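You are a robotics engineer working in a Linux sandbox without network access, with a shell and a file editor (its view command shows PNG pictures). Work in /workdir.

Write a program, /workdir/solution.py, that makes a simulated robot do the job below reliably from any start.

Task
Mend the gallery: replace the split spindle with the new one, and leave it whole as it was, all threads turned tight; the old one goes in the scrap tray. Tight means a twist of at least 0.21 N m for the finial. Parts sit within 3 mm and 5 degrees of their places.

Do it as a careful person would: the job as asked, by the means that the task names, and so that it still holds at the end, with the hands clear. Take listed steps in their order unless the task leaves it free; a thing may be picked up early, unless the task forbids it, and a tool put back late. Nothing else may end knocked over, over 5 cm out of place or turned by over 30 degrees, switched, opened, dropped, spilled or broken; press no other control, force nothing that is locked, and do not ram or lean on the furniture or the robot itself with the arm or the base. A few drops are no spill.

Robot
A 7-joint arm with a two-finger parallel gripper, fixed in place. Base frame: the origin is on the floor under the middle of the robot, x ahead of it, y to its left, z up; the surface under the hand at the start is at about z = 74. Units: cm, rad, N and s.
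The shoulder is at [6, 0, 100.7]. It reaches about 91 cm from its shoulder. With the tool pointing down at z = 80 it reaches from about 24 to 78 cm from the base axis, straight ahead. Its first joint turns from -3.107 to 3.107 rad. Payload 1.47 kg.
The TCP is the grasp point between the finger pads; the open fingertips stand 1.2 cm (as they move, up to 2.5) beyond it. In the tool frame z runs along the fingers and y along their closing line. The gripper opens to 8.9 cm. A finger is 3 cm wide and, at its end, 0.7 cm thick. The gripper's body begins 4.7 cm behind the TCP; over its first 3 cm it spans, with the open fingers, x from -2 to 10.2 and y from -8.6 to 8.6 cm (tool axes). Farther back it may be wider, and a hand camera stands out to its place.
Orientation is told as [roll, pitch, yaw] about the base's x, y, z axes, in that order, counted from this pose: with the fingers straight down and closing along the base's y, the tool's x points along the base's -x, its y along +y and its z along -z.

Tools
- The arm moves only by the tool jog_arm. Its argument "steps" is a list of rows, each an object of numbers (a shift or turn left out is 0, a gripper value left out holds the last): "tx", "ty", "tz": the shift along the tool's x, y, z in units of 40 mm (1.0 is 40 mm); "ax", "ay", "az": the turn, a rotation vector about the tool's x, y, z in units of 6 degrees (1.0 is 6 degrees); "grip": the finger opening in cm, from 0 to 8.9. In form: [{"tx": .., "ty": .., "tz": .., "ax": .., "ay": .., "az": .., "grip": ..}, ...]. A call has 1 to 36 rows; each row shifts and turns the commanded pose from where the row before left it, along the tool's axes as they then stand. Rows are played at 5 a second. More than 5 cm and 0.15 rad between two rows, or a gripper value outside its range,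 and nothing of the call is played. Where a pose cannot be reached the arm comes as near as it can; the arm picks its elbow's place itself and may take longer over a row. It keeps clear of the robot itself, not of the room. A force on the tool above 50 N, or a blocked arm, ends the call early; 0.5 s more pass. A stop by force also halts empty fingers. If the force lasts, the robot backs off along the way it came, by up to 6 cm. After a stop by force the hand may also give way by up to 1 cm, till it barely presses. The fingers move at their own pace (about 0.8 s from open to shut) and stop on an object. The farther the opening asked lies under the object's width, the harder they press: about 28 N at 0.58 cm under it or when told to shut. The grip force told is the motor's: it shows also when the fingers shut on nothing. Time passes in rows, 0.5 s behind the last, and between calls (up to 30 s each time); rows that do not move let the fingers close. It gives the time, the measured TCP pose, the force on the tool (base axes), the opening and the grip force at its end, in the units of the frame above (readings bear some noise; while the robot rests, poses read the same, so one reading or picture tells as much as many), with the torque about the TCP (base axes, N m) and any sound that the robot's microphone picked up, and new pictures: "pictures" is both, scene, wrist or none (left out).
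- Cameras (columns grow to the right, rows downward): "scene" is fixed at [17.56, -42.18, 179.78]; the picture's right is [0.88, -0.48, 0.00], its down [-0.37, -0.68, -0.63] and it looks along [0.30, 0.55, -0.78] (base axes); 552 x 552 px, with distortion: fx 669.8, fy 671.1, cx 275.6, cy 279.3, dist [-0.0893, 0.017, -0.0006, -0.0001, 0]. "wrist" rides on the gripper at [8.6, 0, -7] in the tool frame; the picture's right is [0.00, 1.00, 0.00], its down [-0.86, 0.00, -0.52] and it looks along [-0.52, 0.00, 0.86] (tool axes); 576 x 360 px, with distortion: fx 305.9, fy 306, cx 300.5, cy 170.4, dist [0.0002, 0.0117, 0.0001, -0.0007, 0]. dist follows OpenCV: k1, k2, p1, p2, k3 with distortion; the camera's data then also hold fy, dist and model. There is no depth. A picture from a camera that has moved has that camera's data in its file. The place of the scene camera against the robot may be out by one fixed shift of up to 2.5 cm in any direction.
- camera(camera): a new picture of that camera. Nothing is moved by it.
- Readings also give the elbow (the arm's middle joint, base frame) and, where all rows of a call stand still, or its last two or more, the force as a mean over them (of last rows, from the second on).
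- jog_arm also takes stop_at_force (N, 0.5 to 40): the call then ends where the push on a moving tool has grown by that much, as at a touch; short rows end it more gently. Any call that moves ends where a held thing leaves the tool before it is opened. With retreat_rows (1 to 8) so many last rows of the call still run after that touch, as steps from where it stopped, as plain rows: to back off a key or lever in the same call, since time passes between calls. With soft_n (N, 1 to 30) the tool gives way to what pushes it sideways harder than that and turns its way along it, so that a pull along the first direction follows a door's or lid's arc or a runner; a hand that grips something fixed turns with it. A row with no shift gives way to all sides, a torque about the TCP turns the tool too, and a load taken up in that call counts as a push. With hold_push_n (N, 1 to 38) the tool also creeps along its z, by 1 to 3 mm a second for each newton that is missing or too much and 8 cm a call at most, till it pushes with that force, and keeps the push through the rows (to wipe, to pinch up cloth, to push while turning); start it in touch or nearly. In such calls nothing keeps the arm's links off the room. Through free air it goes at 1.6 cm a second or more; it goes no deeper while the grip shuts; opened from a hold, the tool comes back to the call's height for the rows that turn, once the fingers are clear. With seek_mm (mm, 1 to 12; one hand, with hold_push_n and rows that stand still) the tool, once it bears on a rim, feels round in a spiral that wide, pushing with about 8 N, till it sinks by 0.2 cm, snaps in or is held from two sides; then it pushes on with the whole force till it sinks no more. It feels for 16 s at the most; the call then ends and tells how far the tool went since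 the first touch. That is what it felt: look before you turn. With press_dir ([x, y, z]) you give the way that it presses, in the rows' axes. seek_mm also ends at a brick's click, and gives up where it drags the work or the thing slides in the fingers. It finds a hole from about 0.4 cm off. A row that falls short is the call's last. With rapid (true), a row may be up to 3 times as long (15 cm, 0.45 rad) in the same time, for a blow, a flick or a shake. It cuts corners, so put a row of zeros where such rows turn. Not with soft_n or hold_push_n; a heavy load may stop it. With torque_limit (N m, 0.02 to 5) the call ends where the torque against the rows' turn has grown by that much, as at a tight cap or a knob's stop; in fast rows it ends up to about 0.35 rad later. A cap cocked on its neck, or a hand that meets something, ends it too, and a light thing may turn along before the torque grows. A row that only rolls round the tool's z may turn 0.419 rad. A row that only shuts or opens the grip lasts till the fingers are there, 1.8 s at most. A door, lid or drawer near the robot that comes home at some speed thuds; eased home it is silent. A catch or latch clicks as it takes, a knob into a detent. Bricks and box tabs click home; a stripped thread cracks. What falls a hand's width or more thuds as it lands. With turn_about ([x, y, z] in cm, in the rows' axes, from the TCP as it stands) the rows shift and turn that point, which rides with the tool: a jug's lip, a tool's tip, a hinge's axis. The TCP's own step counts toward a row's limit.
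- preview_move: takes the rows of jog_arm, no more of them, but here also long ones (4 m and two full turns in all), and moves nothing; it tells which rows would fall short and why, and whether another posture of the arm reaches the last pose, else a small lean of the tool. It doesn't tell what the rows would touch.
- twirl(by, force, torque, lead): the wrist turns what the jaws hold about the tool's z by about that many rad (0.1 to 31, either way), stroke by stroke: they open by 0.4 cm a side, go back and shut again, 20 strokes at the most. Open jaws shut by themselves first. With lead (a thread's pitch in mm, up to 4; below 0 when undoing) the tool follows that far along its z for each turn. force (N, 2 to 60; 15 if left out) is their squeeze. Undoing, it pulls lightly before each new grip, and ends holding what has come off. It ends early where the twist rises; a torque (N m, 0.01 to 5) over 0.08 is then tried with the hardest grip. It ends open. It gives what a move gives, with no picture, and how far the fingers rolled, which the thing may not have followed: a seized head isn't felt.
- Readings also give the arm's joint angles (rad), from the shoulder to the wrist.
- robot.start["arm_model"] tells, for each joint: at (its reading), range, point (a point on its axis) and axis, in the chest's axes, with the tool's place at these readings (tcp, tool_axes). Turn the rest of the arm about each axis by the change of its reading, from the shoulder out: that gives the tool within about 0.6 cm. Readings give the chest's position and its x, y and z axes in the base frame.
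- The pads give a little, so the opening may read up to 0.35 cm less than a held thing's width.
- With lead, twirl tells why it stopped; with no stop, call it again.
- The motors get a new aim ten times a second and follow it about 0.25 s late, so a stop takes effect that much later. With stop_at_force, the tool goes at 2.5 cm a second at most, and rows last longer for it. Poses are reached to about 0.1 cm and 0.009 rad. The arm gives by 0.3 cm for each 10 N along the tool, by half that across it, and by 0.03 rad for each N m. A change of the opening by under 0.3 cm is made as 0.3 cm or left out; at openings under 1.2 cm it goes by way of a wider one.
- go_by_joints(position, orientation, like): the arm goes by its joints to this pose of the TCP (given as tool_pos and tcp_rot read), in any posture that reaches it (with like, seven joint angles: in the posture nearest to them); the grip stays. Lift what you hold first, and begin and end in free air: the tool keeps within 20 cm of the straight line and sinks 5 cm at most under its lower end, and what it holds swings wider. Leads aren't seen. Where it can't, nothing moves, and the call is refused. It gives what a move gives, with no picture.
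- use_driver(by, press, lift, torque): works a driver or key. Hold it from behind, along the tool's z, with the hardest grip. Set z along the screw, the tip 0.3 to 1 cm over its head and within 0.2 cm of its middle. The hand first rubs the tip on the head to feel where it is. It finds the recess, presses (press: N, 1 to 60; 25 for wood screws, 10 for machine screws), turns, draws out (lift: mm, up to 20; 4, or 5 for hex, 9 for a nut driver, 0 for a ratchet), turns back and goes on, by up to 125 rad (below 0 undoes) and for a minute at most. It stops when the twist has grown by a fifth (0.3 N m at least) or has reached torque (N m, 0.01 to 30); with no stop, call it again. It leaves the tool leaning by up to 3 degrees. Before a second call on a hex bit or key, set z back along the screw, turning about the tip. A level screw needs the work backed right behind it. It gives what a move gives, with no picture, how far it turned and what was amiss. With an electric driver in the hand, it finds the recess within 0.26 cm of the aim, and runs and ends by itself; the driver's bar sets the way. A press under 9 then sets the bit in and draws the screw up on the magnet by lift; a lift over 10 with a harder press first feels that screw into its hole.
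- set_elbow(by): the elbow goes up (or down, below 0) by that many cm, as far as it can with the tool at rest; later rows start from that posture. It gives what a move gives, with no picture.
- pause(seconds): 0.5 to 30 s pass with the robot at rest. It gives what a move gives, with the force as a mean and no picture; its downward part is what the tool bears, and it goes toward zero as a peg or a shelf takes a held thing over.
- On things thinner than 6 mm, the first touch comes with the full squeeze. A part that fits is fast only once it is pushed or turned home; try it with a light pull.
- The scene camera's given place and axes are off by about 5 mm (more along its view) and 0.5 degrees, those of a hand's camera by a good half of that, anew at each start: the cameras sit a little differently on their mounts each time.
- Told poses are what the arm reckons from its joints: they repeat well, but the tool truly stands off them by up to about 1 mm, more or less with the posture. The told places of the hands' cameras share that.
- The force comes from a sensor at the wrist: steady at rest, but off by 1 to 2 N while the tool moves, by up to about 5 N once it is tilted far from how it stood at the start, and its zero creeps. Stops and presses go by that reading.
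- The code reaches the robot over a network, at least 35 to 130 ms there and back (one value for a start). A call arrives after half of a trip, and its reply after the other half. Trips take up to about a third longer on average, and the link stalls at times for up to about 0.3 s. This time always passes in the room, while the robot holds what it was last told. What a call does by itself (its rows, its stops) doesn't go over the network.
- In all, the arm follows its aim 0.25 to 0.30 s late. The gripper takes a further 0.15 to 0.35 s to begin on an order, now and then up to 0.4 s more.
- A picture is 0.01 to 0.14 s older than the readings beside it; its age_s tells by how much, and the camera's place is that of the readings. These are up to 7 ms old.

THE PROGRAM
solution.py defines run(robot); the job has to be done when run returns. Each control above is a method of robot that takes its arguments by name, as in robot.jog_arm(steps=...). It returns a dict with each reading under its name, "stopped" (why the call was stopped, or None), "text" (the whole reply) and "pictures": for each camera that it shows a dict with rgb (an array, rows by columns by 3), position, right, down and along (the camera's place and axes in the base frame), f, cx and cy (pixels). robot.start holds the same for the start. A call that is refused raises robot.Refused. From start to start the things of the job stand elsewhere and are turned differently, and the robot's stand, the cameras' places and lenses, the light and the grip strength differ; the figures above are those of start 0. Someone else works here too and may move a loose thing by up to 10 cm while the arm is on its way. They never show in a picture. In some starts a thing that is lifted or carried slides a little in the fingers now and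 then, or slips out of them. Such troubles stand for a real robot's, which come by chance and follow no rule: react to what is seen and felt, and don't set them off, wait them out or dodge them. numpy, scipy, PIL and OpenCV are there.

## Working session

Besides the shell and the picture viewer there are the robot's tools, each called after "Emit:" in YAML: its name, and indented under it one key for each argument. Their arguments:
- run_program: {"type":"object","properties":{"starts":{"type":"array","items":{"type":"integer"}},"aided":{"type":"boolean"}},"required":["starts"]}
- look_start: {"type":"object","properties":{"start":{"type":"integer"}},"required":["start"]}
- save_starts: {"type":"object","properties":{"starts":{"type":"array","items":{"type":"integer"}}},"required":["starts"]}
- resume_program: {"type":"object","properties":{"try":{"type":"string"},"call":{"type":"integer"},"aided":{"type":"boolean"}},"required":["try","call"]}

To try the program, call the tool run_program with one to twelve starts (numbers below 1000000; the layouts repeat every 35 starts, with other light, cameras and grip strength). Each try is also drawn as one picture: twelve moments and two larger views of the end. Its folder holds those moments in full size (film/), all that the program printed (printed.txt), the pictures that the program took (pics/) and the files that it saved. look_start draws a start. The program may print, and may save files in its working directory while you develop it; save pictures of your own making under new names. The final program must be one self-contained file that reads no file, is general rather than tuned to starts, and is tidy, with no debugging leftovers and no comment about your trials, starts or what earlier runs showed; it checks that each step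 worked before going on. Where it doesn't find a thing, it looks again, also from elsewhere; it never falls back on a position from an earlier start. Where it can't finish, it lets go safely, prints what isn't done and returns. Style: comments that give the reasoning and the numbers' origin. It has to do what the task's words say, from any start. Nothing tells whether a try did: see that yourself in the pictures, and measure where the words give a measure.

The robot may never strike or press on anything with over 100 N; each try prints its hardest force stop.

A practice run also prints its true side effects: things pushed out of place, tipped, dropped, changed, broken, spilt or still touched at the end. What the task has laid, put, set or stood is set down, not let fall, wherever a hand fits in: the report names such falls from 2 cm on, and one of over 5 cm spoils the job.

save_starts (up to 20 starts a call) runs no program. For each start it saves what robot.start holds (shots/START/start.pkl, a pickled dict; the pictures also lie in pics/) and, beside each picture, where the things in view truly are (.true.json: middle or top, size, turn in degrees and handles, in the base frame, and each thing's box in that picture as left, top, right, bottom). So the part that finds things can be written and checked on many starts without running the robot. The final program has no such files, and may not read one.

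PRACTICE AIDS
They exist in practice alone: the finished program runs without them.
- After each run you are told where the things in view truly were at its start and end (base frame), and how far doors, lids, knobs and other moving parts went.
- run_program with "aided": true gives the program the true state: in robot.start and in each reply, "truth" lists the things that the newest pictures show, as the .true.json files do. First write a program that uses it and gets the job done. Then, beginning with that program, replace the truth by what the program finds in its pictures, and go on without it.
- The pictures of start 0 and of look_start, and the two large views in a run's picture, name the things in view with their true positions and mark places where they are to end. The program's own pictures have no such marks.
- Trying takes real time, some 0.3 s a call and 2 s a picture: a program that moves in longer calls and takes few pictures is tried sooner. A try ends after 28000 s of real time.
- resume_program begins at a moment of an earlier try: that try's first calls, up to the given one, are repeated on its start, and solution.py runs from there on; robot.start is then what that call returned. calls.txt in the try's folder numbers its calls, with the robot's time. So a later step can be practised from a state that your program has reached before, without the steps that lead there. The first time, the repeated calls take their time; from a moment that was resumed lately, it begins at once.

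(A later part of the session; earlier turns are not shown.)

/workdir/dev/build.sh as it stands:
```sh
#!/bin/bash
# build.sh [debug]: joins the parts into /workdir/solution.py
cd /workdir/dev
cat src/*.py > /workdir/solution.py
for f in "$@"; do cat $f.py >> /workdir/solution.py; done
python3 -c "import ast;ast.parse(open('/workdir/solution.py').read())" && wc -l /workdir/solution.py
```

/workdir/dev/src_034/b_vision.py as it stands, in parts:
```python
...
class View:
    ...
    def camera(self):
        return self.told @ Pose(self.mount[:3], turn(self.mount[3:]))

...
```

View /workdir/runs/034_start53/film.png

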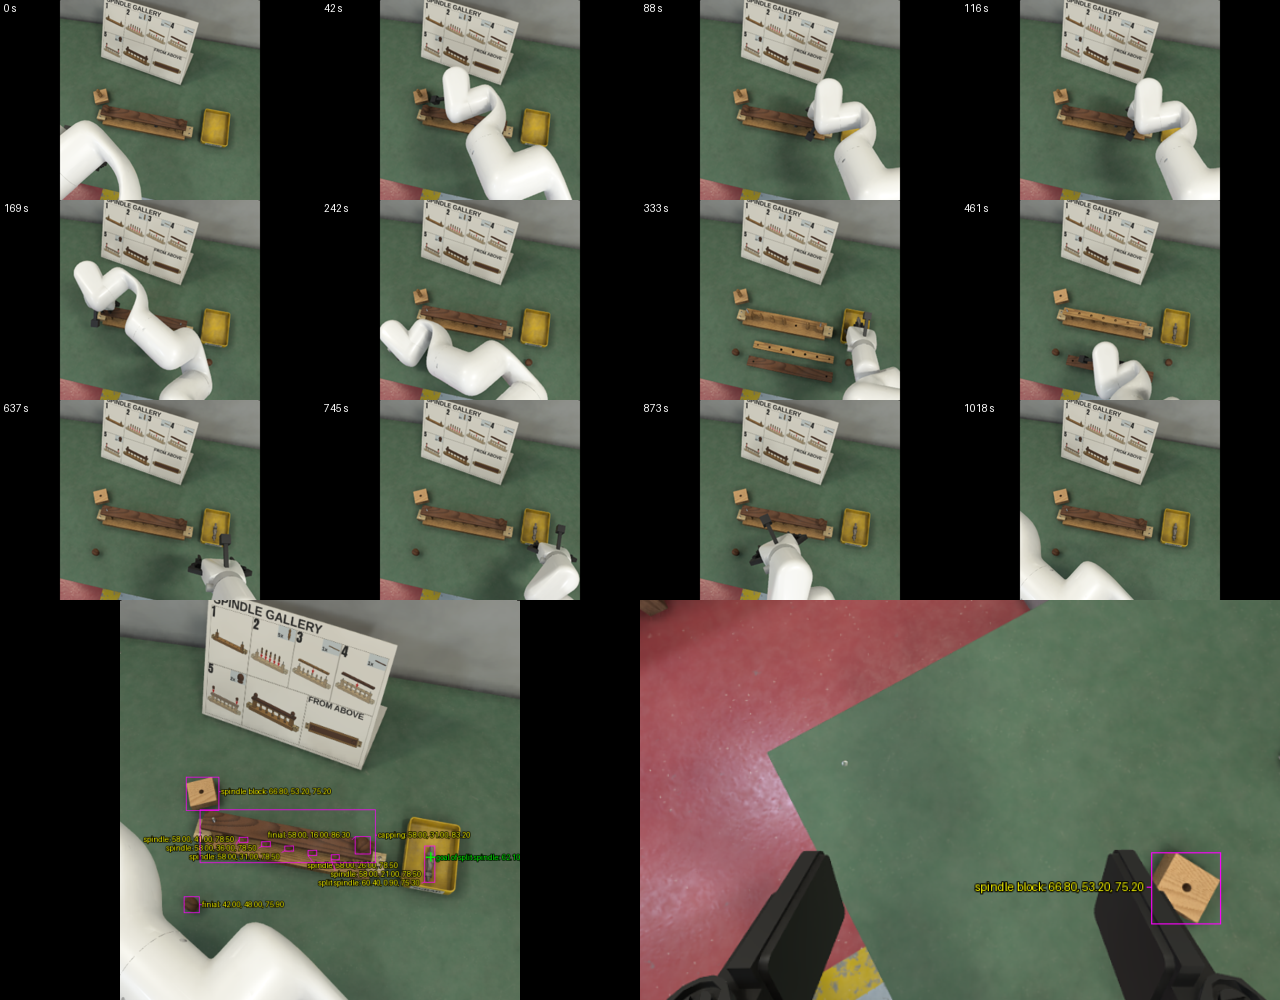

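```bash
cd /workdir/runs/034_start53; awk '$0 ~ /./' calls.txt | sed -n '300,365p' | cut -c1-200
```

```text
300 586.0 s camera
301 589.6 s jog_arm
302 590.9 s jog_arm
303 591.0 s camera
304 594.2 s jog_arm
305 595.4 s jog_arm
306 595.5 s camera
307 600.6 s jog_arm
308 601.9 s jog_arm
309 601.9 s camera
310 604.3 s jog_arm
311 605.5 s jog_arm
312 605.6 s camera
313 608.0 s jog_arm
314 609.2 s jog_arm
315 609.3 s camera
316 613.0 s jog_arm
317 614.2 s jog_arm
318 614.3 s camera
319 617.5 s jog_arm
320 618.7 s jog_arm
321 618.8 s camera
322 622.9 s jog_arm
323 624.1 s jog_arm
324 624.2 s camera
325 626.7 s jog_arm
326 627.9 s jog_arm
327 628.0 s camera
328 630.2 s jog_arm
329 631.5 s jog_arm
330 631.5 s camera
331 633.6 s jog_arm
332 634.9 s jog_arm
333 634.9 s camera
334 637.2 s jog_arm
335 638.4 s jog_arm
336 638.5 s camera
337 641.5 s jog_arm
338 642.8 s jog_arm
339 642.8 s camera
340 645.6 s jog_arm
341 646.8 s jog_arm
342 646.9 s camera
343 650.6 s jog_arm
344 651.9 s jog_arm
345 651.9 s camera
346 657.4 s jog_arm
347 658.6 s jog_arm
348 658.7 s camera
349 661.0 s jog_arm
350 662.2 s jog_arm
351 662.3 s camera
352 664.8 s jog_arm
353 666.0 s jog_arm
354 666.1 s camera
355 671.1 s jog_arm
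356 672.3 s jog_arm
357 672.4 s camera
358 674.8 s jog_arm
359 676.0 s jog_arm
360 676.1 s camera
361 678.3 s jog_arm
362 679.5 s jog_arm
363 679.6 s camera
364 682.0 s jog_arm
365 683.2 s jog_arm
```

```bash
cd /workdir/runs/034_start53; sed -n '228,282p' calls.txt | cut -c1-200 | paste - - - ; ls pics | head -100 | tr '\n' ' '; cat /workdir/dev/debug.py
```

```text
228 451.8 s jog_arm	229 453.1 s jog_arm	230 454.1 s jog_arm
231 455.3 s jog_arm	232 457.1 s jog_arm	233 458.4 s jog_arm
234 459.8 s jog_arm	235 461.2 s jog_arm	236 464.9 s jog_arm
237 468.5 s jog_arm	238 469.4 s jog_arm	239 470.2 s jog_arm
240 471.5 s jog_arm	241 478.3 s jog_arm	242 481.7 s jog_arm
243 482.9 s jog_arm	244 484.2 s jog_arm	245 488.0 s jog_arm
246 489.2 s jog_arm	247 489.3 s camera	248 491.6 s jog_arm
249 492.9 s jog_arm	250 492.9 s camera	251 493.9 s jog_arm
252 495.1 s jog_arm	253 495.9 s jog_arm	254 497.2 s jog_arm
255 498.0 s jog_arm	256 499.8 s jog_arm	257 501.1 s jog_arm
258 503.0 s jog_arm	259 504.5 s jog_arm	260 510.9 s jog_arm
261 514.4 s jog_arm	262 515.3 s jog_arm	263 516.1 s jog_arm
264 517.3 s jog_arm	265 518.2 s jog_arm	266 519.4 s jog_arm
267 520.2 s jog_arm	268 521.8 s jog_arm	269 539.7 s jog_arm
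270 541.3 s jog_arm	271 542.2 s jog_arm	272 543.6 s jog_arm
273 547.2 s jog_arm	274 548.9 s jog_arm	275 552.1 s jog_arm
276 553.4 s jog_arm	277 555.0 s jog_arm	278 556.0 s jog_arm
279 557.0 s jog_arm	280 561.5 s jog_arm	281 562.7 s jog_arm
282 562.8 s camera		
000_scene.json 000_scene.png 000_wrist.json 000_wrist.png 006_wrist.json 006_wrist.png 010_wrist.json 010_wrist.png 013_wrist.json 013_wrist.png 017_wrist.json 017_wrist.png 021_wrist.json 021_wrist.png 025_wrist.json 025_wrist.png 176_wrist.json 176_wrist.png 179_wrist.json 179_wrist.png 194_wrist.json 194_wrist.png 201_wrist.json 201_wrist.png 205_wrist.json 205_wrist.png 208_wrist.json 208_wrist.png 234_wrist.json 234_wrist.png 237_wrist.json 237_wrist.png 263_wrist.json 263_wrist.png 266_wrist.json 266_wrist.png 288_wrist.json 288_wrist.png 291_wrist.json 291_wrist.png 326_wrist.json 326_wrist.png 329_wrist.json 329_wrist.png 332_wrist.json 332_wrist.png 336_wrist.json 336_wrist.png 339_wrist.json 339_wrist.png 342_wrist.json 342_wrist.png 345_wrist.json 345_wrist.png 348_wrist.json 348_wrist.png 351_wrist.json 351_wrist.png 354_wrist.json 354_wrist.png 358_wrist.json 358_wrist.png 361_wrist.json 361_wrist.png 364_wrist.json 364_wrist.png 367_wrist.json 367_wrist.png 370_wrist.json 370_wrist.png 373_wrist.json 373_wrist.png 376_wrist.json 376_wrist.png 379_wrist.json 379_wrist.png 383_wrist.json 383_wrist.png 386_wrist.json 386_wrist.png 389_wrist.json 389_wrist.png 392_wrist.json 392_wrist.png 395_wrist.json 395_wrist.png 398_wrist.json 398_wrist.png 401_wrist.json 401_wrist.png 405_wrist.json 405_wrist.png 408_wrist.json 408_wrist.png 411_wrist.json 411_wrist.png 414_wrist.json 414_wrist.png 417_wrist.json 417_wrist.png 

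# ================= development logging only =================
import pickle, traceback, time as _time
np.set_printoptions(precision=2, suppress=True, linewidth=200)
_LOG = open('log.txt', 'w')
def _log(*a, show=False):
    s = ' '.join(f'{x:.3f}' if isinstance(x, float) else str(x) for x in a)
    _LOG.write(s + '\n'); _LOG.flush()
    if show: print(s)
class _Spy:
    def __init__(s, robot):
        s.rb = robot; s.start = robot.start; s.Refused = robot.Refused; s.job = None; s.n = 0; s.k = 0
        s.truth = robot.start.get('truth', []); s.t = 0; s.last = None; s.seen = {}
    def __getattr__(s, name):
        f = getattr(s.rb, name)
        def call(**k):
            r = f(**k); s.n += 1; s.truth = r.get('truth', []); j = s.job
            if 't' in r:
                s.t = r['t']
                extra = [l[:200] for l in r['text'].split('\n') if l.split(':')[0] not in ('t','tool_pos','tcp_rot','ft_force','moment','finger_gap','grip_force','joint angles','elbow','chest position','chest axes','pictures','mean force') and not l.startswith('joints allow')]
                _log(f'  #{s.n}', name, len(k.get('steps', [])), {a: b for a, b in k.items() if a not in ('steps', 'pictures', 'position', 'orientation', 'like')} or '', r['t'], r['tool_pos'], 'F', r['ft_force'], 'M', r['moment'], 'gap', r['finger_gap'], r['grip_force'], 'q', np.round(r['joint angles'], 1).tolist(), extra or '')
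                if extra and not any('changed by as much' in e or 'torque grew' in e or 'it sank' in e for e in extra): _log('TEXT', s.n, r['t'], extra, show=True)
                s.watch(Pose(r['tool_pos'], Rotation.from_euler('xyz', r['tcp_rot']).as_matrix() @ FINGERS_DOWN))
            if name == 'camera':
                tag = '_'.join(x.name for x in traceback.extract_stack()[:-1] if x.name not in ('run', 'do', 'picture', 'call', 'wrapped', '<module>', 'look_at', '<lambda>', 'main', 'attempt', '_run_module_as_main', '_run_code', 'run_path', '_run_module_code'))[-40:]
                pickle.dump(dict(tag=tag, n=s.n, pic=r['pictures'][k['camera']], truth=s.truth, mount=j.mount.copy(), tool=(j.arm.pose.p, j.arm.pose.R), gap=j.arm.gap,
                                 held=j.held and j.held.name, hold=j.held and (j.hold.p, j.hold.R), things=[(t.name, t.pose and (t.pose.p, t.pose.R)) for t in j.bench.things]), open(f'v{s.k:03d}_{tag}.pkl', 'wb'))
                _log(f'  #{s.n} picture v{s.k:03d}_{tag}'); s.k += 1
                s.watch(j.arm.pose)
            return r
        return call
    def near(s, name, p):
        names = {'new spindle': 'spindle'}
        c = [t for t in s.truth if t['name'] == names.get(name, name) and 'centre' in t]
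        return min(c, key=lambda t: distance(t['centre'], p)) if c else None
    def watch(s, tool):
        j = s.job
        if j.held:
            mid = np.vstack(j.held.pieces); mid = (mid.min(0) + mid.max(0)) / 2
            t = s.near(j.held.name, tool @ (j.hold @ mid))
            if t:
                e = tool.inv() @ t['centre'] - j.hold @ mid; tilt = np.degrees(np.arccos(np.clip((tool @ j.hold).R[2, 2], -1, 1)))
                now = np.r_[e, (t['tilt'] - tilt) / 12]
                if s.last is None or abs(now - s.last).max() > 0.2:
                    _log('HAND', s.n, s.t, j.held.name, 'off', e, 'tilt', t['tilt'], round(tilt), show=False); s.last = now
        else: s.last = None
        for t in s.truth:
            if t['name'] in ('spindle block', 'scrap tray') and 'centre' in t:
                old = s.seen.get(t['name'])
                if old and distance(old, t['centre']) > 0.4: _log('MOVED', s.n, s.t, t['name'], old, t['centre'], t['yaw'], show=True)
                s.seen[t['name']] = t['centre']
def _wrap(cls, name, after=None):
    f = getattr(cls, name)
    def wrapped(self, *a, **k):
        _log('>', name, *[x.name for x in a if isinstance(x, Thing)], self.robot.n, self.robot.t)
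        r = f(self, *a, **k)
        if after: after(self, r, *a, **k)
        return r
    setattr(cls, name, wrapped)
def _spotted(self, ok, view, thing, *a, **k):
    if not ok: return _log('SPOT', thing.name, 'not seen')
    mid = np.vstack(thing.pieces); mid = thing.pose @ ((mid.min(0) + mid.max(0)) / 2); t = self.robot.near(thing.name, mid)
    e = mid - t['centre'] if t else np.zeros(3)
    _log('SPOT', thing.name, mid, 'err', e if t else None, 'yaw', round(np.degrees(thing.pose.yaw), 1), t and (t['yaw'], t['tilt']), 'agree', view.agreement(thing.pieces, thing.pose, thing.colour, self.bench.known(thing)), show=False)
def _truth_held(j):
    t = j.held and j.robot.near(j.held.name, j.arm.pose.p)
    return t and (t['centre'], t['yaw'], t['tilt'])
def _surveyed(self, r):
    g = self.bench.gallery
    _log('GALLERY', g.p, round(np.degrees(g.yaw), 2), 'mount', self.mount[:3], np.degrees(self.mount[3:]))
def _minit(self, text):
    Exception.__init__(self, text); spy = _SPY[0]; j = spy.job
    _log('MISHAP', spy.n, spy.t, text, j.arm.pose.p)
    _log('TRUTH', [(t['name'], t['centre'], t['yaw'], t['tilt']) for t in spy.truth if t['name'] in ('finial', 'capping', 'top rail', 'spindle', 'split spindle') and 'centre' in t])
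Mishap.__init__ = _minit
_SPY = []
_wrap(Worker, 'spot', _spotted)
_wrap(Worker, 'sink', lambda self, r, *a, **k: _log('SINK', float(r), _truth_held(self)))
_wrap(Job, 'sound', lambda self, r, rim, force: _log('SOUND', float(r.p[2] - rim.p[2])))
_wrap(Job, 'survey', _surveyed)
_wrap(Job, 'work_in', lambda self, r, *a: _log('WORKIN', float(r), _truth_held(self)))
_wrap(Worker, 'drag', lambda self, r, *a: _log('DRAG', self.arm.pose.p))
_unwind = Arm.unwind
def _unwind2(self):
    _log('UNWIND', self.robot.job.held and self.robot.job.held.name); _unwind(self)
Arm.unwind = _unwind2
# simulated slips: start // 1000 picks (thing, how many carries of it before, cm carried level)
import os as _os
_PLANS = {1: ('finial', 0, 7), 2: ('split spindle', 0, 9), 3: ('new spindle', 0, 4), 4: ('capping', 0, 3), 5: ('top rail', 1, 7),
          6: ('finial', 2, 5), 7: ('finial', 1, 2.5), 8: ('capping', 1, 14), 9: ('new spindle', 0, 15), 10: ('top rail', 0, 5), 11: ('split spindle', 0, 3)}
try: _PLAN = _PLANS.get(int(_os.getcwd().split('start')[-1]) // 1000 - 100)
except ValueError: _PLAN = None
_CARRIES = [0]
_follow = Arm.follow
def _follow2(self, poses, grip=None, **k):
    j = self.robot.job
    if _PLAN and j.held and j.held.name == _PLAN[0] and traceback.extract_stack()[-2].name == 'go' and distance(poses[-1].p[:2], self.aim.p[:2]) > 6:
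        _CARRIES[0] += 1
        if _CARRIES[0] == _PLAN[1] + 1:
            n = next((i for i, p in enumerate(poses) if distance(p.p[:2], self.aim.p[:2]) >= _PLAN[2]), len(poses) - 1)
            _follow(self, poses[:n + 1])
            self.robot.jog_arm(steps=[{'grip': j.held.width + 1.0}], pictures='none')
            self.reading = self.robot.jog_arm(steps=[{'grip': 0}], pictures='none')
            _log('DROP', j.held.name, self.pose.p, show=True)
            return False
    return _follow(self, poses, grip, **k)
Arm.follow = _follow2
_wrap(Job, 'scrapped', lambda self, r: _log('SCRAPPED', r))
_wrap(Worker, 'take', lambda self, r, *a: _log('GRIPPED', self.held.name, round(np.degrees(self.held_lean())), _truth_held(self)))
_seek = Arm.seek
def _seek2(self):
    p, t = self.pose.p, self.reading['t']; r = _seek(self); _log('SEEK', 'sank' in (self.reading['stopped'] or ''), self.pose.p - p, round(self.reading['t'] - t), _truth_held(self.robot.job)); return r
Arm.seek = _seek2
_tighten = Thread.tighten
def _tighten2(self):
    turns = self.turns; y0 = _truth_held(self.worker); r = _tighten(self); y1 = _truth_held(self.worker)
    _log('TWIST', float(r), float(turns), y0 and y0[1], y1 and y1[1]); return r
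Thread.tighten = _tighten2
for _n in ('unscrew', 'park', 'remove', 'scrap', 'fit_spare', 'put_on', 'screw_on', 'inspect'): _wrap(Job, _n)
for _n in ('find', 'let_go', 'lift', 'review'): _wrap(Worker, _n)
_init = Worker.__init__
def _init2(self, robot):
    _init(self, robot); robot.job = self
Worker.__init__ = _init2
_run = run
def run(robot):
    spy = _Spy(robot); _SPY.append(spy); import os; _log('CWD', os.getcwd())
    try: _run(spy)
    except Exception as e:
        _log(traceback.format_exc()); print('FAILED', spy.n, spy.t, repr(e), [x.name for x in traceback.extract_tb(e.__traceback__)][-5:])
        try: spy.camera(camera='wrist'); spy.camera(camera='scene')
        except Exception: pass
    _log('cpu', round(_time.process_time()))
```

```bash
cd /workdir/dev; cat > exp3.py <<'EOF'
def run(robot):
    s = robot.start
    print(s['text'][:900]); print([(t['name'], t['centre'], t['yaw'], t['tilt']) for t in s.get('truth', []) if t['name'] == 'finial'])
    r = robot.camera(camera='wrist')
    print([(t['name'], t['centre'], t['yaw'], t['tilt']) for t in r.get('truth', []) if t['name'] == 'finial'])
EOF
./build.sh exp_head exp3
```

```text
1387 /workdir/solution.py
```

Emit:
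resume_program:
  try: "034_start53"
  call: 269
  aided: true

```text
start 53: the program ran to its end; ended at 540 s after 1 calls; force stops 0; side effects: gallery finial2 is still touched; picture: runs/035_start53/film.png
truly, at the start (base frame, cm): spindle middle [58.0, 41.0, 78.5], turned -90.0 degrees; spindle middle [58.0, 36.0, 78.5], turned -90.0 degrees; spindle middle [58.0, 31.0, 78.5], turned -90.0 degrees; spindle middle [66.8, 53.2, 78.7], turned -68.0 degrees; spindle middle [58.0, 21.0, 78.5], turned -90.0 degrees; top rail middle [58.0, 31.0, 82.0], turned -90.0 degrees; capping middle [58.0, 31.0, 83.2], turned -90.0 degrees; finial middle [58.0, 46.0, 85.7], turned -90.0 degrees; finial middle [58.0, 16.0, 85.7], turned -90.0 degrees; split spindle middle [58.0, 26.0, 78.5], turned -90.0 degrees; scrap tray top [62.0, 1.0, 74.4], turned -90.0 degrees
truly, at the end (base frame, cm): spindle middle [58.0, 41.0, 78.5], turned -90.0 degrees; spindle middle [58.0, 36.0, 78.5], turned -90.0 degrees; spindle middle [58.0, 31.0, 78.5], turned -90.0 degrees; spindle middle [58.0, 26.0, 78.5], turned -110.0 degrees; spindle middle [58.0, 21.0, 78.5], turned -90.0 degrees; top rail middle [58.1, 31.1, 82.0], turned -90.0 degrees; capping middle [58.0, 31.0, 83.2], turned -90.0 degrees; finial middle [42.0, 48.0, 75.9], turned -90.0 degrees; finial middle [58.0, 16.0, 86.4], turned 41.0 degrees; split spindle middle [60.4, 0.9, 75.3], turned -90.0 degrees; scrap tray top [62.1, 1.0, 74.4], turned -90.0 degrees; scrap tray middle [62.1, 1.0, 75.7], turned -90.0 degrees; spindle block middle [66.8, 53.2, 75.2], turned -63.0 degrees; leaflet middle [93.6, 37.7, 87.3], turned -101.0 degrees
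t: 539.7
tool_pos: [57.99, 16.05, 87.13]
tcp_rot: [-0.017, -0.005, -0.358]
ft_force: [4.7, -6.2, 4.6]
mean force: [0.41, -0.12, 4.36]
moment: [-0.06, -0.13, 0.01]
finger_gap: 2.71
grip_force: 28.5
joint angles: [0.412, 0.353, -0.117, 1.869, 0.03, 0.929, -2.499]
elbow: [20.02, 5.42, 126.39]
joints allow a turn about the tool's z of: [6.109, -0.698]
the tool went since the first touch: [-0.04, 0.06, -0.02]
chest position: [0.0, -0.03, 100.69]
chest axes: [[1.0, 0.0, 0.0], [0.0, 1.0, 0.0002], [0.0, -0.0002, 1.0]]
[('finial', [42.0, 48.0, 75.9], -90.0, 0), ('finial', [58.0, 16.0, 86.4], 41.0, 1)]
[('finial', [42.0, 48.0, 75.9], -90.0, 0), ('finial', [58.0, 16.0, 86.4], 41.0, 1)]
```

Emit:
resume_program:
  try: "034_start53"
  call: 272
  aided: true

```text
start 53: the program ran to its end; ended at 544 s after 1 calls; force stops 0; side effects: gallery finial2 is still touched; picture: runs/036_start53/film.png
truly, at the start (base frame, cm): spindle middle [58.0, 41.0, 78.5], turned -90.0 degrees; spindle middle [58.0, 36.0, 78.5], turned -90.0 degrees; spindle middle [58.0, 31.0, 78.5], turned -90.0 degrees; spindle middle [66.8, 53.2, 78.7], turned -68.0 degrees; spindle middle [58.0, 21.0, 78.5], turned -90.0 degrees; top rail middle [58.0, 31.0, 82.0], turned -90.0 degrees; capping middle [58.0, 31.0, 83.2], turned -90.0 degrees; finial middle [58.0, 46.0, 85.7], turned -90.0 degrees; finial middle [58.0, 16.0, 85.7], turned -90.0 degrees; split spindle middle [58.0, 26.0, 78.5], turned -90.0 degrees; scrap tray top [62.0, 1.0, 74.4], turned -90.0 degrees
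truly, at the end (base frame, cm): spindle middle [58.0, 41.0, 78.5], turned -90.0 degrees; spindle middle [58.0, 36.0, 78.5], turned -90.0 degrees; spindle middle [58.0, 31.0, 78.5], turned -90.0 degrees; spindle middle [58.0, 26.0, 78.5], turned -110.0 degrees; spindle middle [58.0, 21.0, 78.5], turned -90.0 degrees; top rail middle [58.1, 31.1, 82.0], turned -90.0 degrees; capping middle [58.0, 31.0, 83.2], turned -90.0 degrees; finial middle [42.0, 48.0, 75.9], turned -90.0 degrees; finial middle [58.0, 16.1, 86.4], turned 41.0 degrees; split spindle middle [60.4, 0.9, 75.3], turned -90.0 degrees; scrap tray top [62.1, 1.0, 74.4], turned -90.0 degrees; scrap tray middle [62.1, 1.0, 75.7], turned -90.0 degrees; spindle block middle [66.8, 53.2, 75.2], turned -63.0 degrees; leaflet middle [93.6, 37.7, 87.3], turned -101.0 degrees
t: 543.6
tool_pos: [57.55, 16.27, 86.71]
tcp_rot: [-0.002, 0.005, -0.34]
ft_force: [-2.1, -3.3, 0.9]
mean force: [-1.4, -2.06, 0.5]
moment: [-0.03, -0.02, -0.01]
finger_gap: 2.71
grip_force: 28.5
joint angles: [0.401, 0.347, -0.105, 1.89, 0.047, 0.913, -2.529]
elbow: [19.92, 5.32, 126.49]
joints allow a turn about the tool's z of: [6.109, -0.524]
chest position: [-0.01, -0.02, 100.69]
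chest axes: [[1.0, 0.0, 0.0001], [0.0, 1.0, 0.0001], [-0.0001, -0.0001, 1.0]]
[('finial', [42.0, 48.0, 75.9], -90.0, 0), ('finial', [58.0, 16.1, 86.4], 41.0, 2)]
[('finial', [42.0, 48.0, 75.9], -90.0, 0), ('finial', [58.0, 16.1, 86.4], 41.0, 2)]
```

```bash
cd /workdir/dev; ./build.sh debug
```

```text
1505 /workdir/solution.py
```

Emit:
run_program:
  starts: [53]
  aided: true

```text
start 53: the program ran to its end; ended at 773 s after 406 calls; force stops 1, the hardest at 50 N; side effects: none; picture: runs/037_start53/film.png
truly, at the start (base frame, cm): spindle middle [58.0, 41.0, 78.5], turned -90.0 degrees; spindle middle [58.0, 36.0, 78.5], turned -90.0 degrees; spindle middle [58.0, 31.0, 78.5], turned -90.0 degrees; spindle middle [66.8, 53.2, 78.7], turned -68.0 degrees; spindle middle [58.0, 21.0, 78.5], turned -90.0 degrees; top rail middle [58.0, 31.0, 82.0], turned -90.0 degrees; capping middle [58.0, 31.0, 83.2], turned -90.0 degrees; finial middle [58.0, 46.0, 85.7], turned -90.0 degrees; finial middle [58.0, 16.0, 85.7], turned -90.0 degrees; split spindle middle [58.0, 26.0, 78.5], turned -90.0 degrees; scrap tray top [62.0, 1.0, 74.4], turned -90.0 degrees
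truly, at the end (base frame, cm): spindle middle [58.0, 41.0, 78.5], turned -91.0 degrees; spindle middle [58.0, 36.0, 78.5], turned -91.0 degrees; spindle middle [58.0, 31.0, 78.5], turned -89.0 degrees; spindle middle [58.0, 26.0, 78.5], turned -108.0 degrees; spindle middle [58.0, 21.0, 78.5], turned -90.0 degrees; capping middle [57.9, 30.9, 83.2], turned -90.0 degrees; finial middle [58.0, 46.0, 85.7], turned 30.0 degrees; finial middle [58.0, 16.0, 85.7], turned 27.0 degrees; split spindle middle [60.5, 0.9, 75.3], turned -90.0 degrees; scrap tray top [62.1, 1.0, 74.4], turned -90.0 degrees; spindle block middle [66.8, 53.2, 75.2], turned -63.0 degrees; scrap tray middle [62.1, 1.0, 75.7], turned -90.0 degrees
0 N']
TEXT 362 687.300 ['stops so far: 1, the hardest at 50 N']
TEXT 363 688.700 ['stops so far: 1, the hardest at 50 N']
TEXT 364 692.000 ['stops so far: 1, the hardest at 50 N']
TEXT 365 693.300 ['stops so far: 1, the hardest at 50 N']
TEXT 366 696.700 ['stops so far: 1, the hardest at 50 N']
TEXT 367 698.200 ['stops so far: 1, the hardest at 50 N']
TEXT 368 701.400 ['stops so far: 1, the hardest at 50 N']
TEXT 369 702.600 ['stops so far: 1, the hardest at 50 N']
TEXT 370 706.100 ['stops so far: 1, the hardest at 50 N']
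TEXT 371 707.500 ['stops so far: 1, the hardest at 50 N']
TEXT 372 710.700 ['stops so far: 1, the hardest at 50 N']
TEXT 373 712.000 ['stops so far: 1, the hardest at 50 N']
TEXT 374 715.200 ['stops so far: 1, the hardest at 50 N']
TEXT 375 716.600 ['stops so far: 1, the hardest at 50 N']
TEXT 376 720.100 ['stops so far: 1, the hardest at 50 N']
TEXT 377 721.500 ['stops so far: 1, the hardest at 50 N']
TEXT 378 724.900 ['stops so far: 1, the hardest at 50 N']
TEXT 379 726.100 ['stops so far: 1, the hardest at 50 N']
TEXT 380 729.400 ['stops so far: 1, the hardest at 50 N']
TEXT 381 730.600 ['stops so far: 1, the hardest at 50 N']
TEXT 382 733.800 ['stops so far: 1, the hardest at 50 N']
TEXT 383 735.300 ['stops so far: 1, the hardest at 50 N']
TEXT 385 738.800 ['stops so far: 1, the hardest at 50 N']
TEXT 386 740.900 ['stops so far: 1, the hardest at 50 N']
TEXT 387 742.100 ['stops so far: 1, the hardest at 50 N']
TEXT 388 744.500 ['stops so far: 1, the hardest at 50 N']
TEXT 389 745.800 ['stops so far: 1, the hardest at 50 N']
TEXT 390 746.800 ['stops so far: 1, the hardest at 50 N']
TEXT 391 748.200 ['stops so far: 1, the hardest at 50 N']
TEXT 392 750.300 ['stops so far: 1, the hardest at 50 N']
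TEXT 393 752.600 ['stops so far: 1, the hardest at 50 N']
TEXT 394 753.800 ['stops so far: 1, the hardest at 50 N']
TEXT 395 755.000 ['stops so far: 1, the hardest at 50 N']
TEXT 396 756.300 ['stops so far: 1, the hardest at 50 N']
TEXT 397 757.500 ['stops so far: 1, the hardest at 50 N']
TEXT 398 759.000 ['stops so far: 1, the hardest at 50 N']
TEXT 399 759.800 ['stops so far: 1, the hardest at 50 N']
TEXT 400 760.600 ['stops so far: 1, the hardest at 50 N']
TEXT 401 761.500 ['stops so far: 1, the hardest at 50 N']
TEXT 402 762.700 ['stops so far: 1, the hardest at 50 N']
TEXT 403 763.900 ['stops so far: 1, the hardest at 50 N']
TEXT 404 771.500 ['stops so far: 1, the hardest at 50 N']
TEXT 405 772.700 ['stops so far: 1, the hardest at 50 N']
```

```bash
cd /workdir/runs/037_start53; n=$(grep -n "> screw_on" log.txt | head -1 | cut -d: -f1); sed -n "$n,+62p" log.txt | grep -v "^TEXT" | cut -c1-290; grep -n "hardest" log.txt | head -2 | cut -c1-400
```

```text
> screw_on finial 248 488.900
> take finial 248 488.900
> find finial 248 488.900
  #249 jog_arm 16  492.700 [45.11, 1.77, 87.29] F [-0.5, -0.6, -0.2] M [0.05, -0.1, 0.05] gap 8.840 0.100 q [0.2, -0.3, -0.2, 2.8, -0.2, 0.2, 0.2] ['stops so far: 1, the hardest at 50 N']
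  #250 jog_arm 3  494.000 [45.11, 1.78, 87.29] F [-0.4, -0.7, -0.1] M [0.07, -0.08, 0.05] gap 8.840 0.100 q [0.2, -0.3, -0.2, 2.8, -0.2, 0.2, 0.2] ['stops so far: 1, the hardest at 50 N']
  #251 picture v016_screw_on_take_find_look_down_on
> spot finial 251 494.000
SPOT finial [47.13  1.99 75.97] err [ 0.03 -0.01  0.07] yaw 39.700 (-117.0, 0) agree 1.000
  #252 jog_arm 8  496.400 [47.13, 1.9, 82.3] F [-0.4, -0.4, -0.1] M [0.05, -0.07, 0.01] gap 4.520 0.100 q [0.3, 0.1, -0.3, 2.4, 0.0, 0.6, -0.0] ['stops so far: 1, the hardest at 50 N']
  #253 jog_arm 3  497.600 [47.12, 1.9, 82.31] F [-0.4, -0.3, 0.0] M [0.04, -0.06, 0.01] gap 4.520 0.100 q [0.3, 0.1, -0.3, 2.4, 0.0, 0.6, -0.0] ['stops so far: 1, the hardest at 50 N']
  #254 picture v017_screw_on_take_stays
> spot finial 254 497.600
SPOT finial [47.1   2.01 75.97] err [0.   0.01 0.07] yaw 38.000 (-117.0, 0) agree 1.000
  #255 jog_arm 1  498.600 [47.13, 1.88, 79.77] F [-0.5, -0.3, -0.2] M [0.04, -0.08, 0.0] gap 4.520 0.000 q [0.3, 0.1, -0.3, 2.5, 0.1, 0.6, -0.0] ['stops so far: 1, the hardest at 50 N']
  #256 jog_arm 3  499.800 [47.14, 1.88, 79.81] F [-0.2, -0.3, -0.2] M [0.03, -0.04, 0.0] gap 4.520 0.000 q [0.3, 0.1, -0.3, 2.5, 0.1, 0.6, -0.0] ['stops so far: 1, the hardest at 50 N']
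  #257 jog_arm 1  500.700 [47.08, 2.12, 79.7] F [-0.3, -0.4, -0.1] M [0.05, -0.04, 0.0] gap 4.520 0.000 q [0.3, 0.1, -0.3, 2.5, 0.1, 0.6, -0.0] ['stops so far: 1, the hardest at 50 N']
  #258 jog_arm 3  501.900 [47.09, 2.1, 79.71] F [-0.2, -0.4, -0.2] M [0.04, -0.04, 0.0] gap 4.520 0.000 q [0.3, 0.1, -0.3, 2.5, 0.1, 0.6, -0.0] ['stops so far: 1, the hardest at 50 N']
  #259 jog_arm 1  502.700 [47.12, 1.97, 79.83] F [-0.4, -0.3, 0.0] M [0.03, -0.07, 0.0] gap 4.550 0.100 q [0.3, 0.1, -0.3, 2.5, 0.1, 0.6, -0.0] ['stops so far: 1, the hardest at 50 N']
  #260 jog_arm 7 {'stop_at_force': 5} 504.900 [47.12, 1.93, 76.76] F [-0.5, -0.1, -0.1] M [0.0, -0.08, 0.0] gap 4.520 0.000 q [0.3, 0.2, -0.2, 2.5, 0.1, 0.5, -0.1] ['stops so far: 1, the hardest at 50 N']
  #261 jog_arm 3  506.100 [47.13, 1.94, 76.79] F [-0.6, -0.2, 0.0] M [0.02, -0.11, 0.01] gap 4.520 0.000 q [0.3, 0.2, -0.2, 2.5, 0.1, 0.5, -0.1] ['stops so far: 1, the hardest at 50 N']
  #262 jog_arm 1  507.500 [47.13, 1.94, 76.79] F [-0.5, -0.2, 0.1] M [0.02, -0.09, 0.0] gap 2.710 27.300 q [0.3, 0.2, -0.2, 2.5, 0.1, 0.5, -0.1] ['stops so far: 1, the hardest at 50 N']
GRIPPED finial 0 ([47.1, 1.9, 76.0], -117.0, 0)
> lift 262 507.500
  #263 jog_arm 4 {'stop_at_force': 7} 508.900 [47.13, 1.99, 78.29] F [-0.5, -0.4, -0.2] M [0.04, -0.08, 0.0] gap 2.710 27.900 q [0.3, 0.2, -0.3, 2.5, 0.1, 0.5, -0.1] ['stops so far: 1, the hardest at 50 N']
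HAND 263 508.900 finial off [-0.   -0.01  0.08] tilt 0 0
> sound 263 508.900
  #264 jog_arm 29  515.400 [58.27, 16.73, 90.21] F [-0.5, -0.3, -0.2] M [0.03, -0.09, 0.0] gap 2.710 27.900 q [0.3, 0.3, -0.0, 1.8, 0.0, 1.0, -2.5] ['stops so far: 1, the hardest at 50 N']
> sink 264 515.400
  #265 jog_arm 20 {'stop_at_force': 3} 518.800 [58.32, 16.72, 87.92] F [-0.6, -0.4, 0.4] M [0.04, -0.09, 0.0] gap 2.710 27.600 q [0.3, 0.4, -0.0, 1.8, 0.0, 1.0, -2.5] ['stops so far: 1, the hardest at 50 N', "stopped in row 14: the force on the tool changed by as much as was asked; the com
SINK 0.130 ([58.4, 16.7, 87.0], 40.0, 1)
  #266 jog_arm 1  519.700 [58.31, 16.71, 88.32] F [-0.6, -0.3, -0.2] M [0.03, -0.09, 0.01] gap 2.710 27.500 q [0.3, 0.3, -0.0, 1.8, 0.0, 1.0, -2.5] ['stops so far: 1, the hardest at 50 N']
SOUND 0.130
  #267 jog_arm 1  520.500 [58.06, 15.99, 88.27] F [-0.4, -0.2, -0.2] M [0.01, -0.07, 0.0] gap 2.710 27.500 q [0.3, 0.3, -0.0, 1.9, 0.0, 1.0, -2.5] ['stops so far: 1, the hardest at 50 N']
  #268 jog_arm 3  521.800 [58.06, 16.02, 88.27] F [-0.5, -0.3, -0.3] M [0.03, -0.08, 0.0] gap 2.710 28.100 q [0.3, 0.3, -0.0, 1.9, 0.0, 1.0, -2.5] ['stops so far: 1, the hardest at 50 N']
  #269 jog_arm 1  522.600 [57.97, 15.89, 88.39] F [-0.3, -0.3, -0.1] M [0.04, -0.04, 0.0] gap 2.710 27.800 q [0.3, 0.3, -0.0, 1.9, 0.0, 1.0, -2.5] ['stops so far: 1, the hardest at 50 N']
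  #270 jog_arm 3  523.800 [57.97, 15.91, 88.37] F [-0.3, -0.2, -0.1] M [0.02, -0.05, 0.01] gap 2.710 27.900 q [0.3, 0.3, -0.0, 1.9, 0.0, 1.0, -2.5] ['stops so far: 1, the hardest at 50 N']
  #271 jog_arm 1  524.700 [58.07, 15.92, 88.24] F [-0.4, -0.2, 0.0] M [0.02, -0.07, 0.0] gap 2.710 28.300 q [0.3, 0.3, -0.0, 1.9, 0.0, 0.9, -2.5] ['stops so far: 1, the hardest at 50 N']
> sink 271 524.700
  #272 jog_arm 8 {'stop_at_force': 3} 526.100 [58.0, 15.95, 87.84] F [-0.5, 0.0, 0.1] M [0.04, -0.06, 0.01] gap 2.710 27.900 q [0.3, 0.3, -0.0, 1.9, 0.0, 0.9, -2.5] ['stops so far: 1, the hardest at 50 N', "stopped in row 5: the force on the tool changed by as much as was asked; the comman
SINK 0.520 ([58.1, 15.9, 87.0], 41.0, 0)
  #273 jog_arm 2 {'hold_push_n': 5, 'seek_mm': 5, 'press_dir': [-3.1500447084348628e-06, -2.108411687689017e-06, 0.9999999999928163]} 529.300 [57.94, 16.03, 87.23] F [-0.5, 0.0, 0.6] M [0.04, -0.13, 0.02] gap 2.710 28.000 q [0.3, 0.3, -0.0, 1.9, 0.0, 0.9, -2.5] ['the tool went since the fi
SEEK True [-0.06  0.08 -0.61] 3 ([58.0, 16.0, 86.3], 41.0, 0)
  #274 jog_arm 1  530.500 [57.93, 16.02, 87.22] F [-0.5, -0.4, 0.1] M [0.04, -0.09, 0.01] gap 3.760 0.000 q [0.3, 0.3, -0.0, 1.9, 0.0, 0.9, -2.5] ['stops so far: 1, the hardest at 50 N']
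334:  #220 jog_arm 1  439.000 [57.8, 31.01, 83.95] F [-0.7, -0.3, -0.3] M [0.04, -0.1, 0.01] gap 4.120 0.000 q [0.4, 0.6, 0.2, 1.6, -0.1, 1.0, -1.0] ['stops so far: 1, the hardest at 50 N', 'stopped in row 1: the force on the tool passed its limit at 50 N (the readings are from after the stop); the commanded pose is now the measured one']
335:TEXT 220 439.000 ['stops so far: 1, the hardest at 50 N', 'stopped in row 1: the force on the tool passed its limit at 50 N (the readings are from after the stop); the commanded pose is now the measured one']
```

```bash
cd /workdir/runs/037_start53; sed -n "318,345p" log.txt | grep -v "^TEXT" | cut -c1-330; cd /workdir/dev; cat > exp3.py <<'EOF'
def run(robot):
    s = robot.start
    print([l[:230] for l in s['text'].split('\n') if l.split(':')[0] not in ('elbow', 'chest position', 'chest axes', 'joint angles')])
    print([(t['name'], t['centre'], t['yaw'], t['tilt']) for t in s.get('truth', []) if t['name'] == 'finial'])
EOF
./build.sh exp_head exp3
```

```text
  #211 jog_arm 21 {'stop_at_force': 6} 421.200 [58.85, 30.84, 87.73] F [-0.5, -0.2, 0.4] M [0.05, -0.06, -0.01] gap 3.000 27.700 q [0.4, 0.6, 0.2, 1.5, -0.1, 1.0, -1.0] ["stopped in row 17: the force on the tool changed by as much as was asked; the commanded pose now lies on the row's line, as far along as the tool got"]
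SINK 0.120 ([58.9, 31.0, 85.7], -90.0, 0)
  #212 jog_arm 1  422.000 [58.8, 30.84, 88.1] F [-0.4, -0.2, -0.9] M [0.0, -0.07, 0.01] gap 3.000 27.300 q [0.4, 0.6, 0.2, 1.5, -0.1, 1.1, -1.0] 
SOUND 0.120
> work_in 212 422.000
  #213 jog_arm 1  422.900 [58.04, 30.9, 88.07] F [-0.4, -0.1, -0.8] M [0.0, -0.07, 0.01] gap 3.000 27.800 q [0.4, 0.5, 0.2, 1.6, -0.1, 1.0, -1.0] 
  #214 jog_arm 3  424.100 [58.03, 30.81, 88.08] F [-0.4, -0.2, -0.8] M [0.03, -0.08, 0.0] gap 3.000 27.400 q [0.4, 0.5, 0.2, 1.6, -0.1, 1.0, -1.0] 
  #215 jog_arm 1  424.900 [57.98, 30.94, 88.18] F [-0.3, 0.0, -0.7] M [-0.01, -0.06, 0.0] gap 3.000 28.400 q [0.4, 0.5, 0.2, 1.6, -0.1, 1.1, -1.0] 
  #216 jog_arm 3  426.200 [58.0, 30.93, 88.17] F [-0.3, -0.1, -0.9] M [-0.01, -0.05, 0.0] gap 3.000 27.600 q [0.4, 0.5, 0.2, 1.6, -0.1, 1.1, -1.0] 
  #217 jog_arm 1  427.000 [58.0, 30.94, 88.14] F [-0.3, -0.1, -0.7] M [0.02, -0.07, 0.01] gap 3.000 27.800 q [0.4, 0.5, 0.2, 1.6, -0.1, 1.0, -1.0] 
  #218 jog_arm 31 {'stop_at_force': 14} 433.800 [58.05, 30.98, 87.17] F [-1.0, -0.4, -0.6] M [0.08, -0.06, 0.1] gap 3.000 28.000 q [0.4, 0.6, 0.2, 1.6, -0.1, 1.0, -1.0] 
> sink 218 433.800
  #219 jog_arm 18 {'stop_at_force': 6} 438.300 [58.03, 30.97, 84.03] F [-0.7, -0.4, 0.4] M [0.05, -0.05, 0.04] gap 3.000 28.200 q [0.4, 0.6, 0.2, 1.6, -0.1, 0.9, -0.9] ["stopped in row 18: the force on the tool changed by as much as was asked; the commanded pose now lies on the row's line, as far along as the tool got"]
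SINK -0.100 ([58.0, 31.1, 82.0], -90.0, 0)
WORKIN -0.100 ([58.0, 31.1, 82.0], -90.0, 0)
> let_go 219 438.300
  #220 jog_arm 1  439.000 [57.8, 31.01, 83.95] F [-0.7, -0.3, -0.3] M [0.04, -0.1, 0.01] gap 4.120 0.000 q [0.4, 0.6, 0.2, 1.6, -0.1, 1.0, -1.0] ['stops so far: 1, the hardest at 50 N', 'stopped in row 1: the force on the tool passed its limit at 50 N (the readings are from after the stop); the commanded pose is now the measured
  #221 jog_arm 3  440.200 [57.91, 31.04, 89.59] F [-0.4, -0.7, -0.2] M [0.11, -0.07, 0.01] gap 3.170 0.000 q [0.4, 0.5, 0.2, 1.5, -0.1, 1.1, -1.0] ['stops so far: 1, the hardest at 50 N']
> put_on capping 221 440.200
> take capping 221 440.200
> find capping 221 440.200
  #222 jog_arm 16  444.100 [36.29, 25.11, 90.21] F [-0.5, -0.2, -0.2] M [0.01, -0.09, 0.03] gap 8.880 0.100 q [0.2, -0.5, 0.7, 2.8, -0.3, 0.4, 1.1] ['stops so far: 1, the hardest at 50 N']
  #223 jog_arm 3  445.300 [36.29, 25.09, 90.21] F [-0.5, -0.4, -0.1] M [0.03, -0.09, 0.04] gap 8.880 0.000 q [0.2, -0.5, 0.7, 2.8, -0.3, 0.4, 1.1] ['stops so far: 1, the hardest at 50 N']
  #224 picture v014__on_pick_up_plank_take_find_look_down_on
1386 /workdir/solution.py
```

Emit:
resume_program:
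  try: "034_start53"
  call: 261
  aided: true

```text
start 53: the program ran to its end; ended at 514 s after 0 calls; force stops 0; side effects: gallery finial2 is still touched; picture: runs/038_start53/film.png
truly, at the start (base frame, cm): spindle middle [58.0, 41.0, 78.5], turned -90.0 degrees; spindle middle [58.0, 36.0, 78.5], turned -90.0 degrees; spindle middle [58.0, 31.0, 78.5], turned -90.0 degrees; spindle middle [66.8, 53.2, 78.7], turned -68.0 degrees; spindle middle [58.0, 21.0, 78.5], turned -90.0 degrees; top rail middle [58.0, 31.0, 82.0], turned -90.0 degrees; capping middle [58.0, 31.0, 83.2], turned -90.0 degrees; finial middle [58.0, 46.0, 85.7], turned -90.0 degrees; finial middle [58.0, 16.0, 85.7], turned -90.0 degrees; split spindle middle [58.0, 26.0, 78.5], turned -90.0 degrees; scrap tray top [62.0, 1.0, 74.4], turned -90.0 degrees
truly, at the end (base frame, cm): spindle middle [58.0, 41.0, 78.5], turned -90.0 degrees; spindle middle [58.0, 36.0, 78.5], turned -90.0 degrees; spindle middle [58.0, 31.0, 78.5], turned -90.0 degrees; spindle middle [58.0, 26.0, 78.5], turned -110.0 degrees; spindle middle [58.0, 21.0, 78.5], turned -90.0 degrees; top rail middle [58.1, 31.1, 82.0], turned -90.0 degrees; capping middle [58.0, 31.0, 83.2], turned -90.0 degrees; finial middle [42.0, 48.0, 75.9], turned -90.0 degrees; finial middle [58.3, 16.9, 87.1], turned 44.0 degrees; split spindle middle [60.4, 0.9, 75.3], turned -90.0 degrees; scrap tray top [62.1, 1.0, 74.4], turned -90.0 degrees; scrap tray middle [62.1, 1.0, 75.7], turned -90.0 degrees; spindle block middle [66.8, 53.2, 75.2], turned -63.0 degrees; leaflet middle [93.6, 37.7, 87.3], turned -101.0 degrees
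['t: 514.4', 'tool_pos: [58.29, 16.85, 87.84]', 'tcp_rot: [0.0, -0.004, -0.34]', 'ft_force: [-0.5, -0.4, 0.4]', 'moment: [0.04, -0.09, 0.0]', 'finger_gap: 2.71', 'grip_force: 28.0', "joints allow a turn about the tool's z of: [6.109, -0.524]", "stopped in row 15: the force on the tool changed by as much as was asked; the commanded pose now lies on the row's line, as far along as the tool got"]
[('finial', [42.0, 48.0, 75.9], -90.0, 0), ('finial', [58.3, 16.9, 87.1], 44.0, 0)]
```

Emit:
resume_program:
  try: "034_start53"
  call: 268
  aided: true

```text
start 53: the program ran to its end; ended at 522 s after 0 calls; force stops 0; side effects: gallery finial2 is still touched; picture: runs/039_start53/film.png
truly, at the start (base frame, cm): spindle middle [58.0, 41.0, 78.5], turned -90.0 degrees; spindle middle [58.0, 36.0, 78.5], turned -90.0 degrees; spindle middle [58.0, 31.0, 78.5], turned -90.0 degrees; spindle middle [66.8, 53.2, 78.7], turned -68.0 degrees; spindle middle [58.0, 21.0, 78.5], turned -90.0 degrees; top rail middle [58.0, 31.0, 82.0], turned -90.0 degrees; capping middle [58.0, 31.0, 83.2], turned -90.0 degrees; finial middle [58.0, 46.0, 85.7], turned -90.0 degrees; finial middle [58.0, 16.0, 85.7], turned -90.0 degrees; split spindle middle [58.0, 26.0, 78.5], turned -90.0 degrees; scrap tray top [62.0, 1.0, 74.4], turned -90.0 degrees
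truly, at the end (base frame, cm): spindle middle [58.0, 41.0, 78.5], turned -90.0 degrees; spindle middle [58.0, 36.0, 78.5], turned -90.0 degrees; spindle middle [58.0, 31.0, 78.5], turned -90.0 degrees; spindle middle [58.0, 26.0, 78.5], turned -110.0 degrees; spindle middle [58.0, 21.0, 78.5], turned -90.0 degrees; top rail middle [58.1, 31.1, 82.0], turned -90.0 degrees; capping middle [58.0, 31.0, 83.2], turned -90.0 degrees; finial middle [42.0, 48.0, 75.9], turned -90.0 degrees; finial middle [58.0, 16.0, 86.3], turned 31.0 degrees; split spindle middle [60.4, 0.9, 75.3], turned -90.0 degrees; scrap tray top [62.1, 1.0, 74.4], turned -90.0 degrees; scrap tray middle [62.1, 1.0, 75.7], turned -90.0 degrees; spindle block middle [66.8, 53.2, 75.2], turned -63.0 degrees; leaflet middle [93.6, 37.7, 87.3], turned -101.0 degrees
['t: 522.4', 'tool_pos: [58.02, 15.99, 87.1]', 'tcp_rot: [0.0, -0.002, -0.349]', 'ft_force: [-0.1, -0.5, 0.3]', 'moment: [0.02, -0.07, -0.01]', 'finger_gap: 2.67', 'grip_force: 28.0', "joints allow a turn about the tool's z of: [6.109, -0.524]", "stopped in row 8: the force on the tool changed by as much as was asked; the commanded pose now lies on the row's line, as far along as the tool got"]
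[('finial', [42.0, 48.0, 75.9], -90.0, 0), ('finial', [58.0, 16.0, 86.3], 31.0, 0)]
```

Emit:
resume_program:
  try: "034_start53"
  call: 270
  aided: true

```text
start 53: the program ran to its end; ended at 541 s after 0 calls; force stops 0; side effects: none; picture: runs/040_start53/film.png
truly, at the start (base frame, cm): spindle middle [58.0, 41.0, 78.5], turned -90.0 degrees; spindle middle [58.0, 36.0, 78.5], turned -90.0 degrees; spindle middle [58.0, 31.0, 78.5], turned -90.0 degrees; spindle middle [66.8, 53.2, 78.7], turned -68.0 degrees; spindle middle [58.0, 21.0, 78.5], turned -90.0 degrees; top rail middle [58.0, 31.0, 82.0], turned -90.0 degrees; capping middle [58.0, 31.0, 83.2], turned -90.0 degrees; finial middle [58.0, 46.0, 85.7], turned -90.0 degrees; finial middle [58.0, 16.0, 85.7], turned -90.0 degrees; split spindle middle [58.0, 26.0, 78.5], turned -90.0 degrees; scrap tray top [62.0, 1.0, 74.4], turned -90.0 degrees
truly, at the end (base frame, cm): spindle middle [58.0, 41.0, 78.5], turned -90.0 degrees; spindle middle [58.0, 36.0, 78.5], turned -90.0 degrees; spindle middle [58.0, 31.0, 78.5], turned -90.0 degrees; spindle middle [58.0, 26.0, 78.5], turned -110.0 degrees; spindle middle [58.0, 21.0, 78.5], turned -90.0 degrees; top rail middle [58.1, 31.1, 82.0], turned -90.0 degrees; capping middle [58.0, 31.0, 83.2], turned -90.0 degrees; finial middle [42.0, 48.0, 75.9], turned -90.0 degrees; finial middle [58.0, 16.0, 86.3], turned 41.0 degrees; split spindle middle [60.4, 0.9, 75.3], turned -90.0 degrees; scrap tray top [62.1, 1.0, 74.4], turned -90.0 degrees; scrap tray middle [62.1, 1.0, 75.7], turned -90.0 degrees; spindle block middle [66.8, 53.2, 75.2], turned -63.0 degrees; leaflet middle [93.6, 37.7, 87.3], turned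 -101.0 degrees
['t: 541.3', 'tool_pos: [57.99, 16.03, 87.13]', 'tcp_rot: [-0.017, -0.005, -0.358]', 'ft_force: [-0.5, -0.3, -0.2]', 'mean force: [-0.24, -0.35, 0.01]', 'moment: [0.03, -0.08, 0.0]', 'finger_gap: 3.7', 'grip_force: 0.2', "joints allow a turn about the tool's z of: [6.109, -0.524]"]
[('finial', [42.0, 48.0, 75.9], -90.0, 0), ('finial', [58.0, 16.0, 86.3], 41.0, 0)]
```

```bash
cd /workdir/runs/037_start53; grep -n "438.3\|439.0" calls.txt; cd /workdir/dev; cat > exp3.py <<'EOF'
def run(robot):
    def show(s):
        print([l[:230] for l in s['text'].split('\n') if l.split(':')[0] not in ('elbow', 'chest position', 'chest axes', 'joint angles') and 'joints allow' not in l])
        print([(t['name'], t['centre'], t['yaw'], t['tilt']) for t in s.get('truth', []) if t['name'] in ('top rail',)])
    show(robot.start)
    show(robot.jog_arm(steps=[{'grip': 4.6}], pictures='both'))
    show(robot.jog_arm(steps=[{}, {}], pictures='none'))
EOF
./build.sh exp_head exp3; grep -l "hardest" /workdir/runs/0[23]*/log.txt | xargs -I{} sh -c 'echo {}; grep -m1 "hardest" {} | cut -c1-330'
```

```text
219:219 438.3 s jog_arm
220:220 439.0 s jog_arm
1389 /workdir/solution.py
/workdir/runs/037_start53/log.txt
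  #220 jog_arm 1  439.000 [57.8, 31.01, 83.95] F [-0.7, -0.3, -0.3] M [0.04, -0.1, 0.01] gap 4.120 0.000 q [0.4, 0.6, 0.2, 1.6, -0.1, 1.0, -1.0] ['stops so far: 1, the hardest at 50 N', 'stopped in row 1: the force on the tool passed its limit at 50 N (the readings are from after the stop); the commanded pose is now the measured
```

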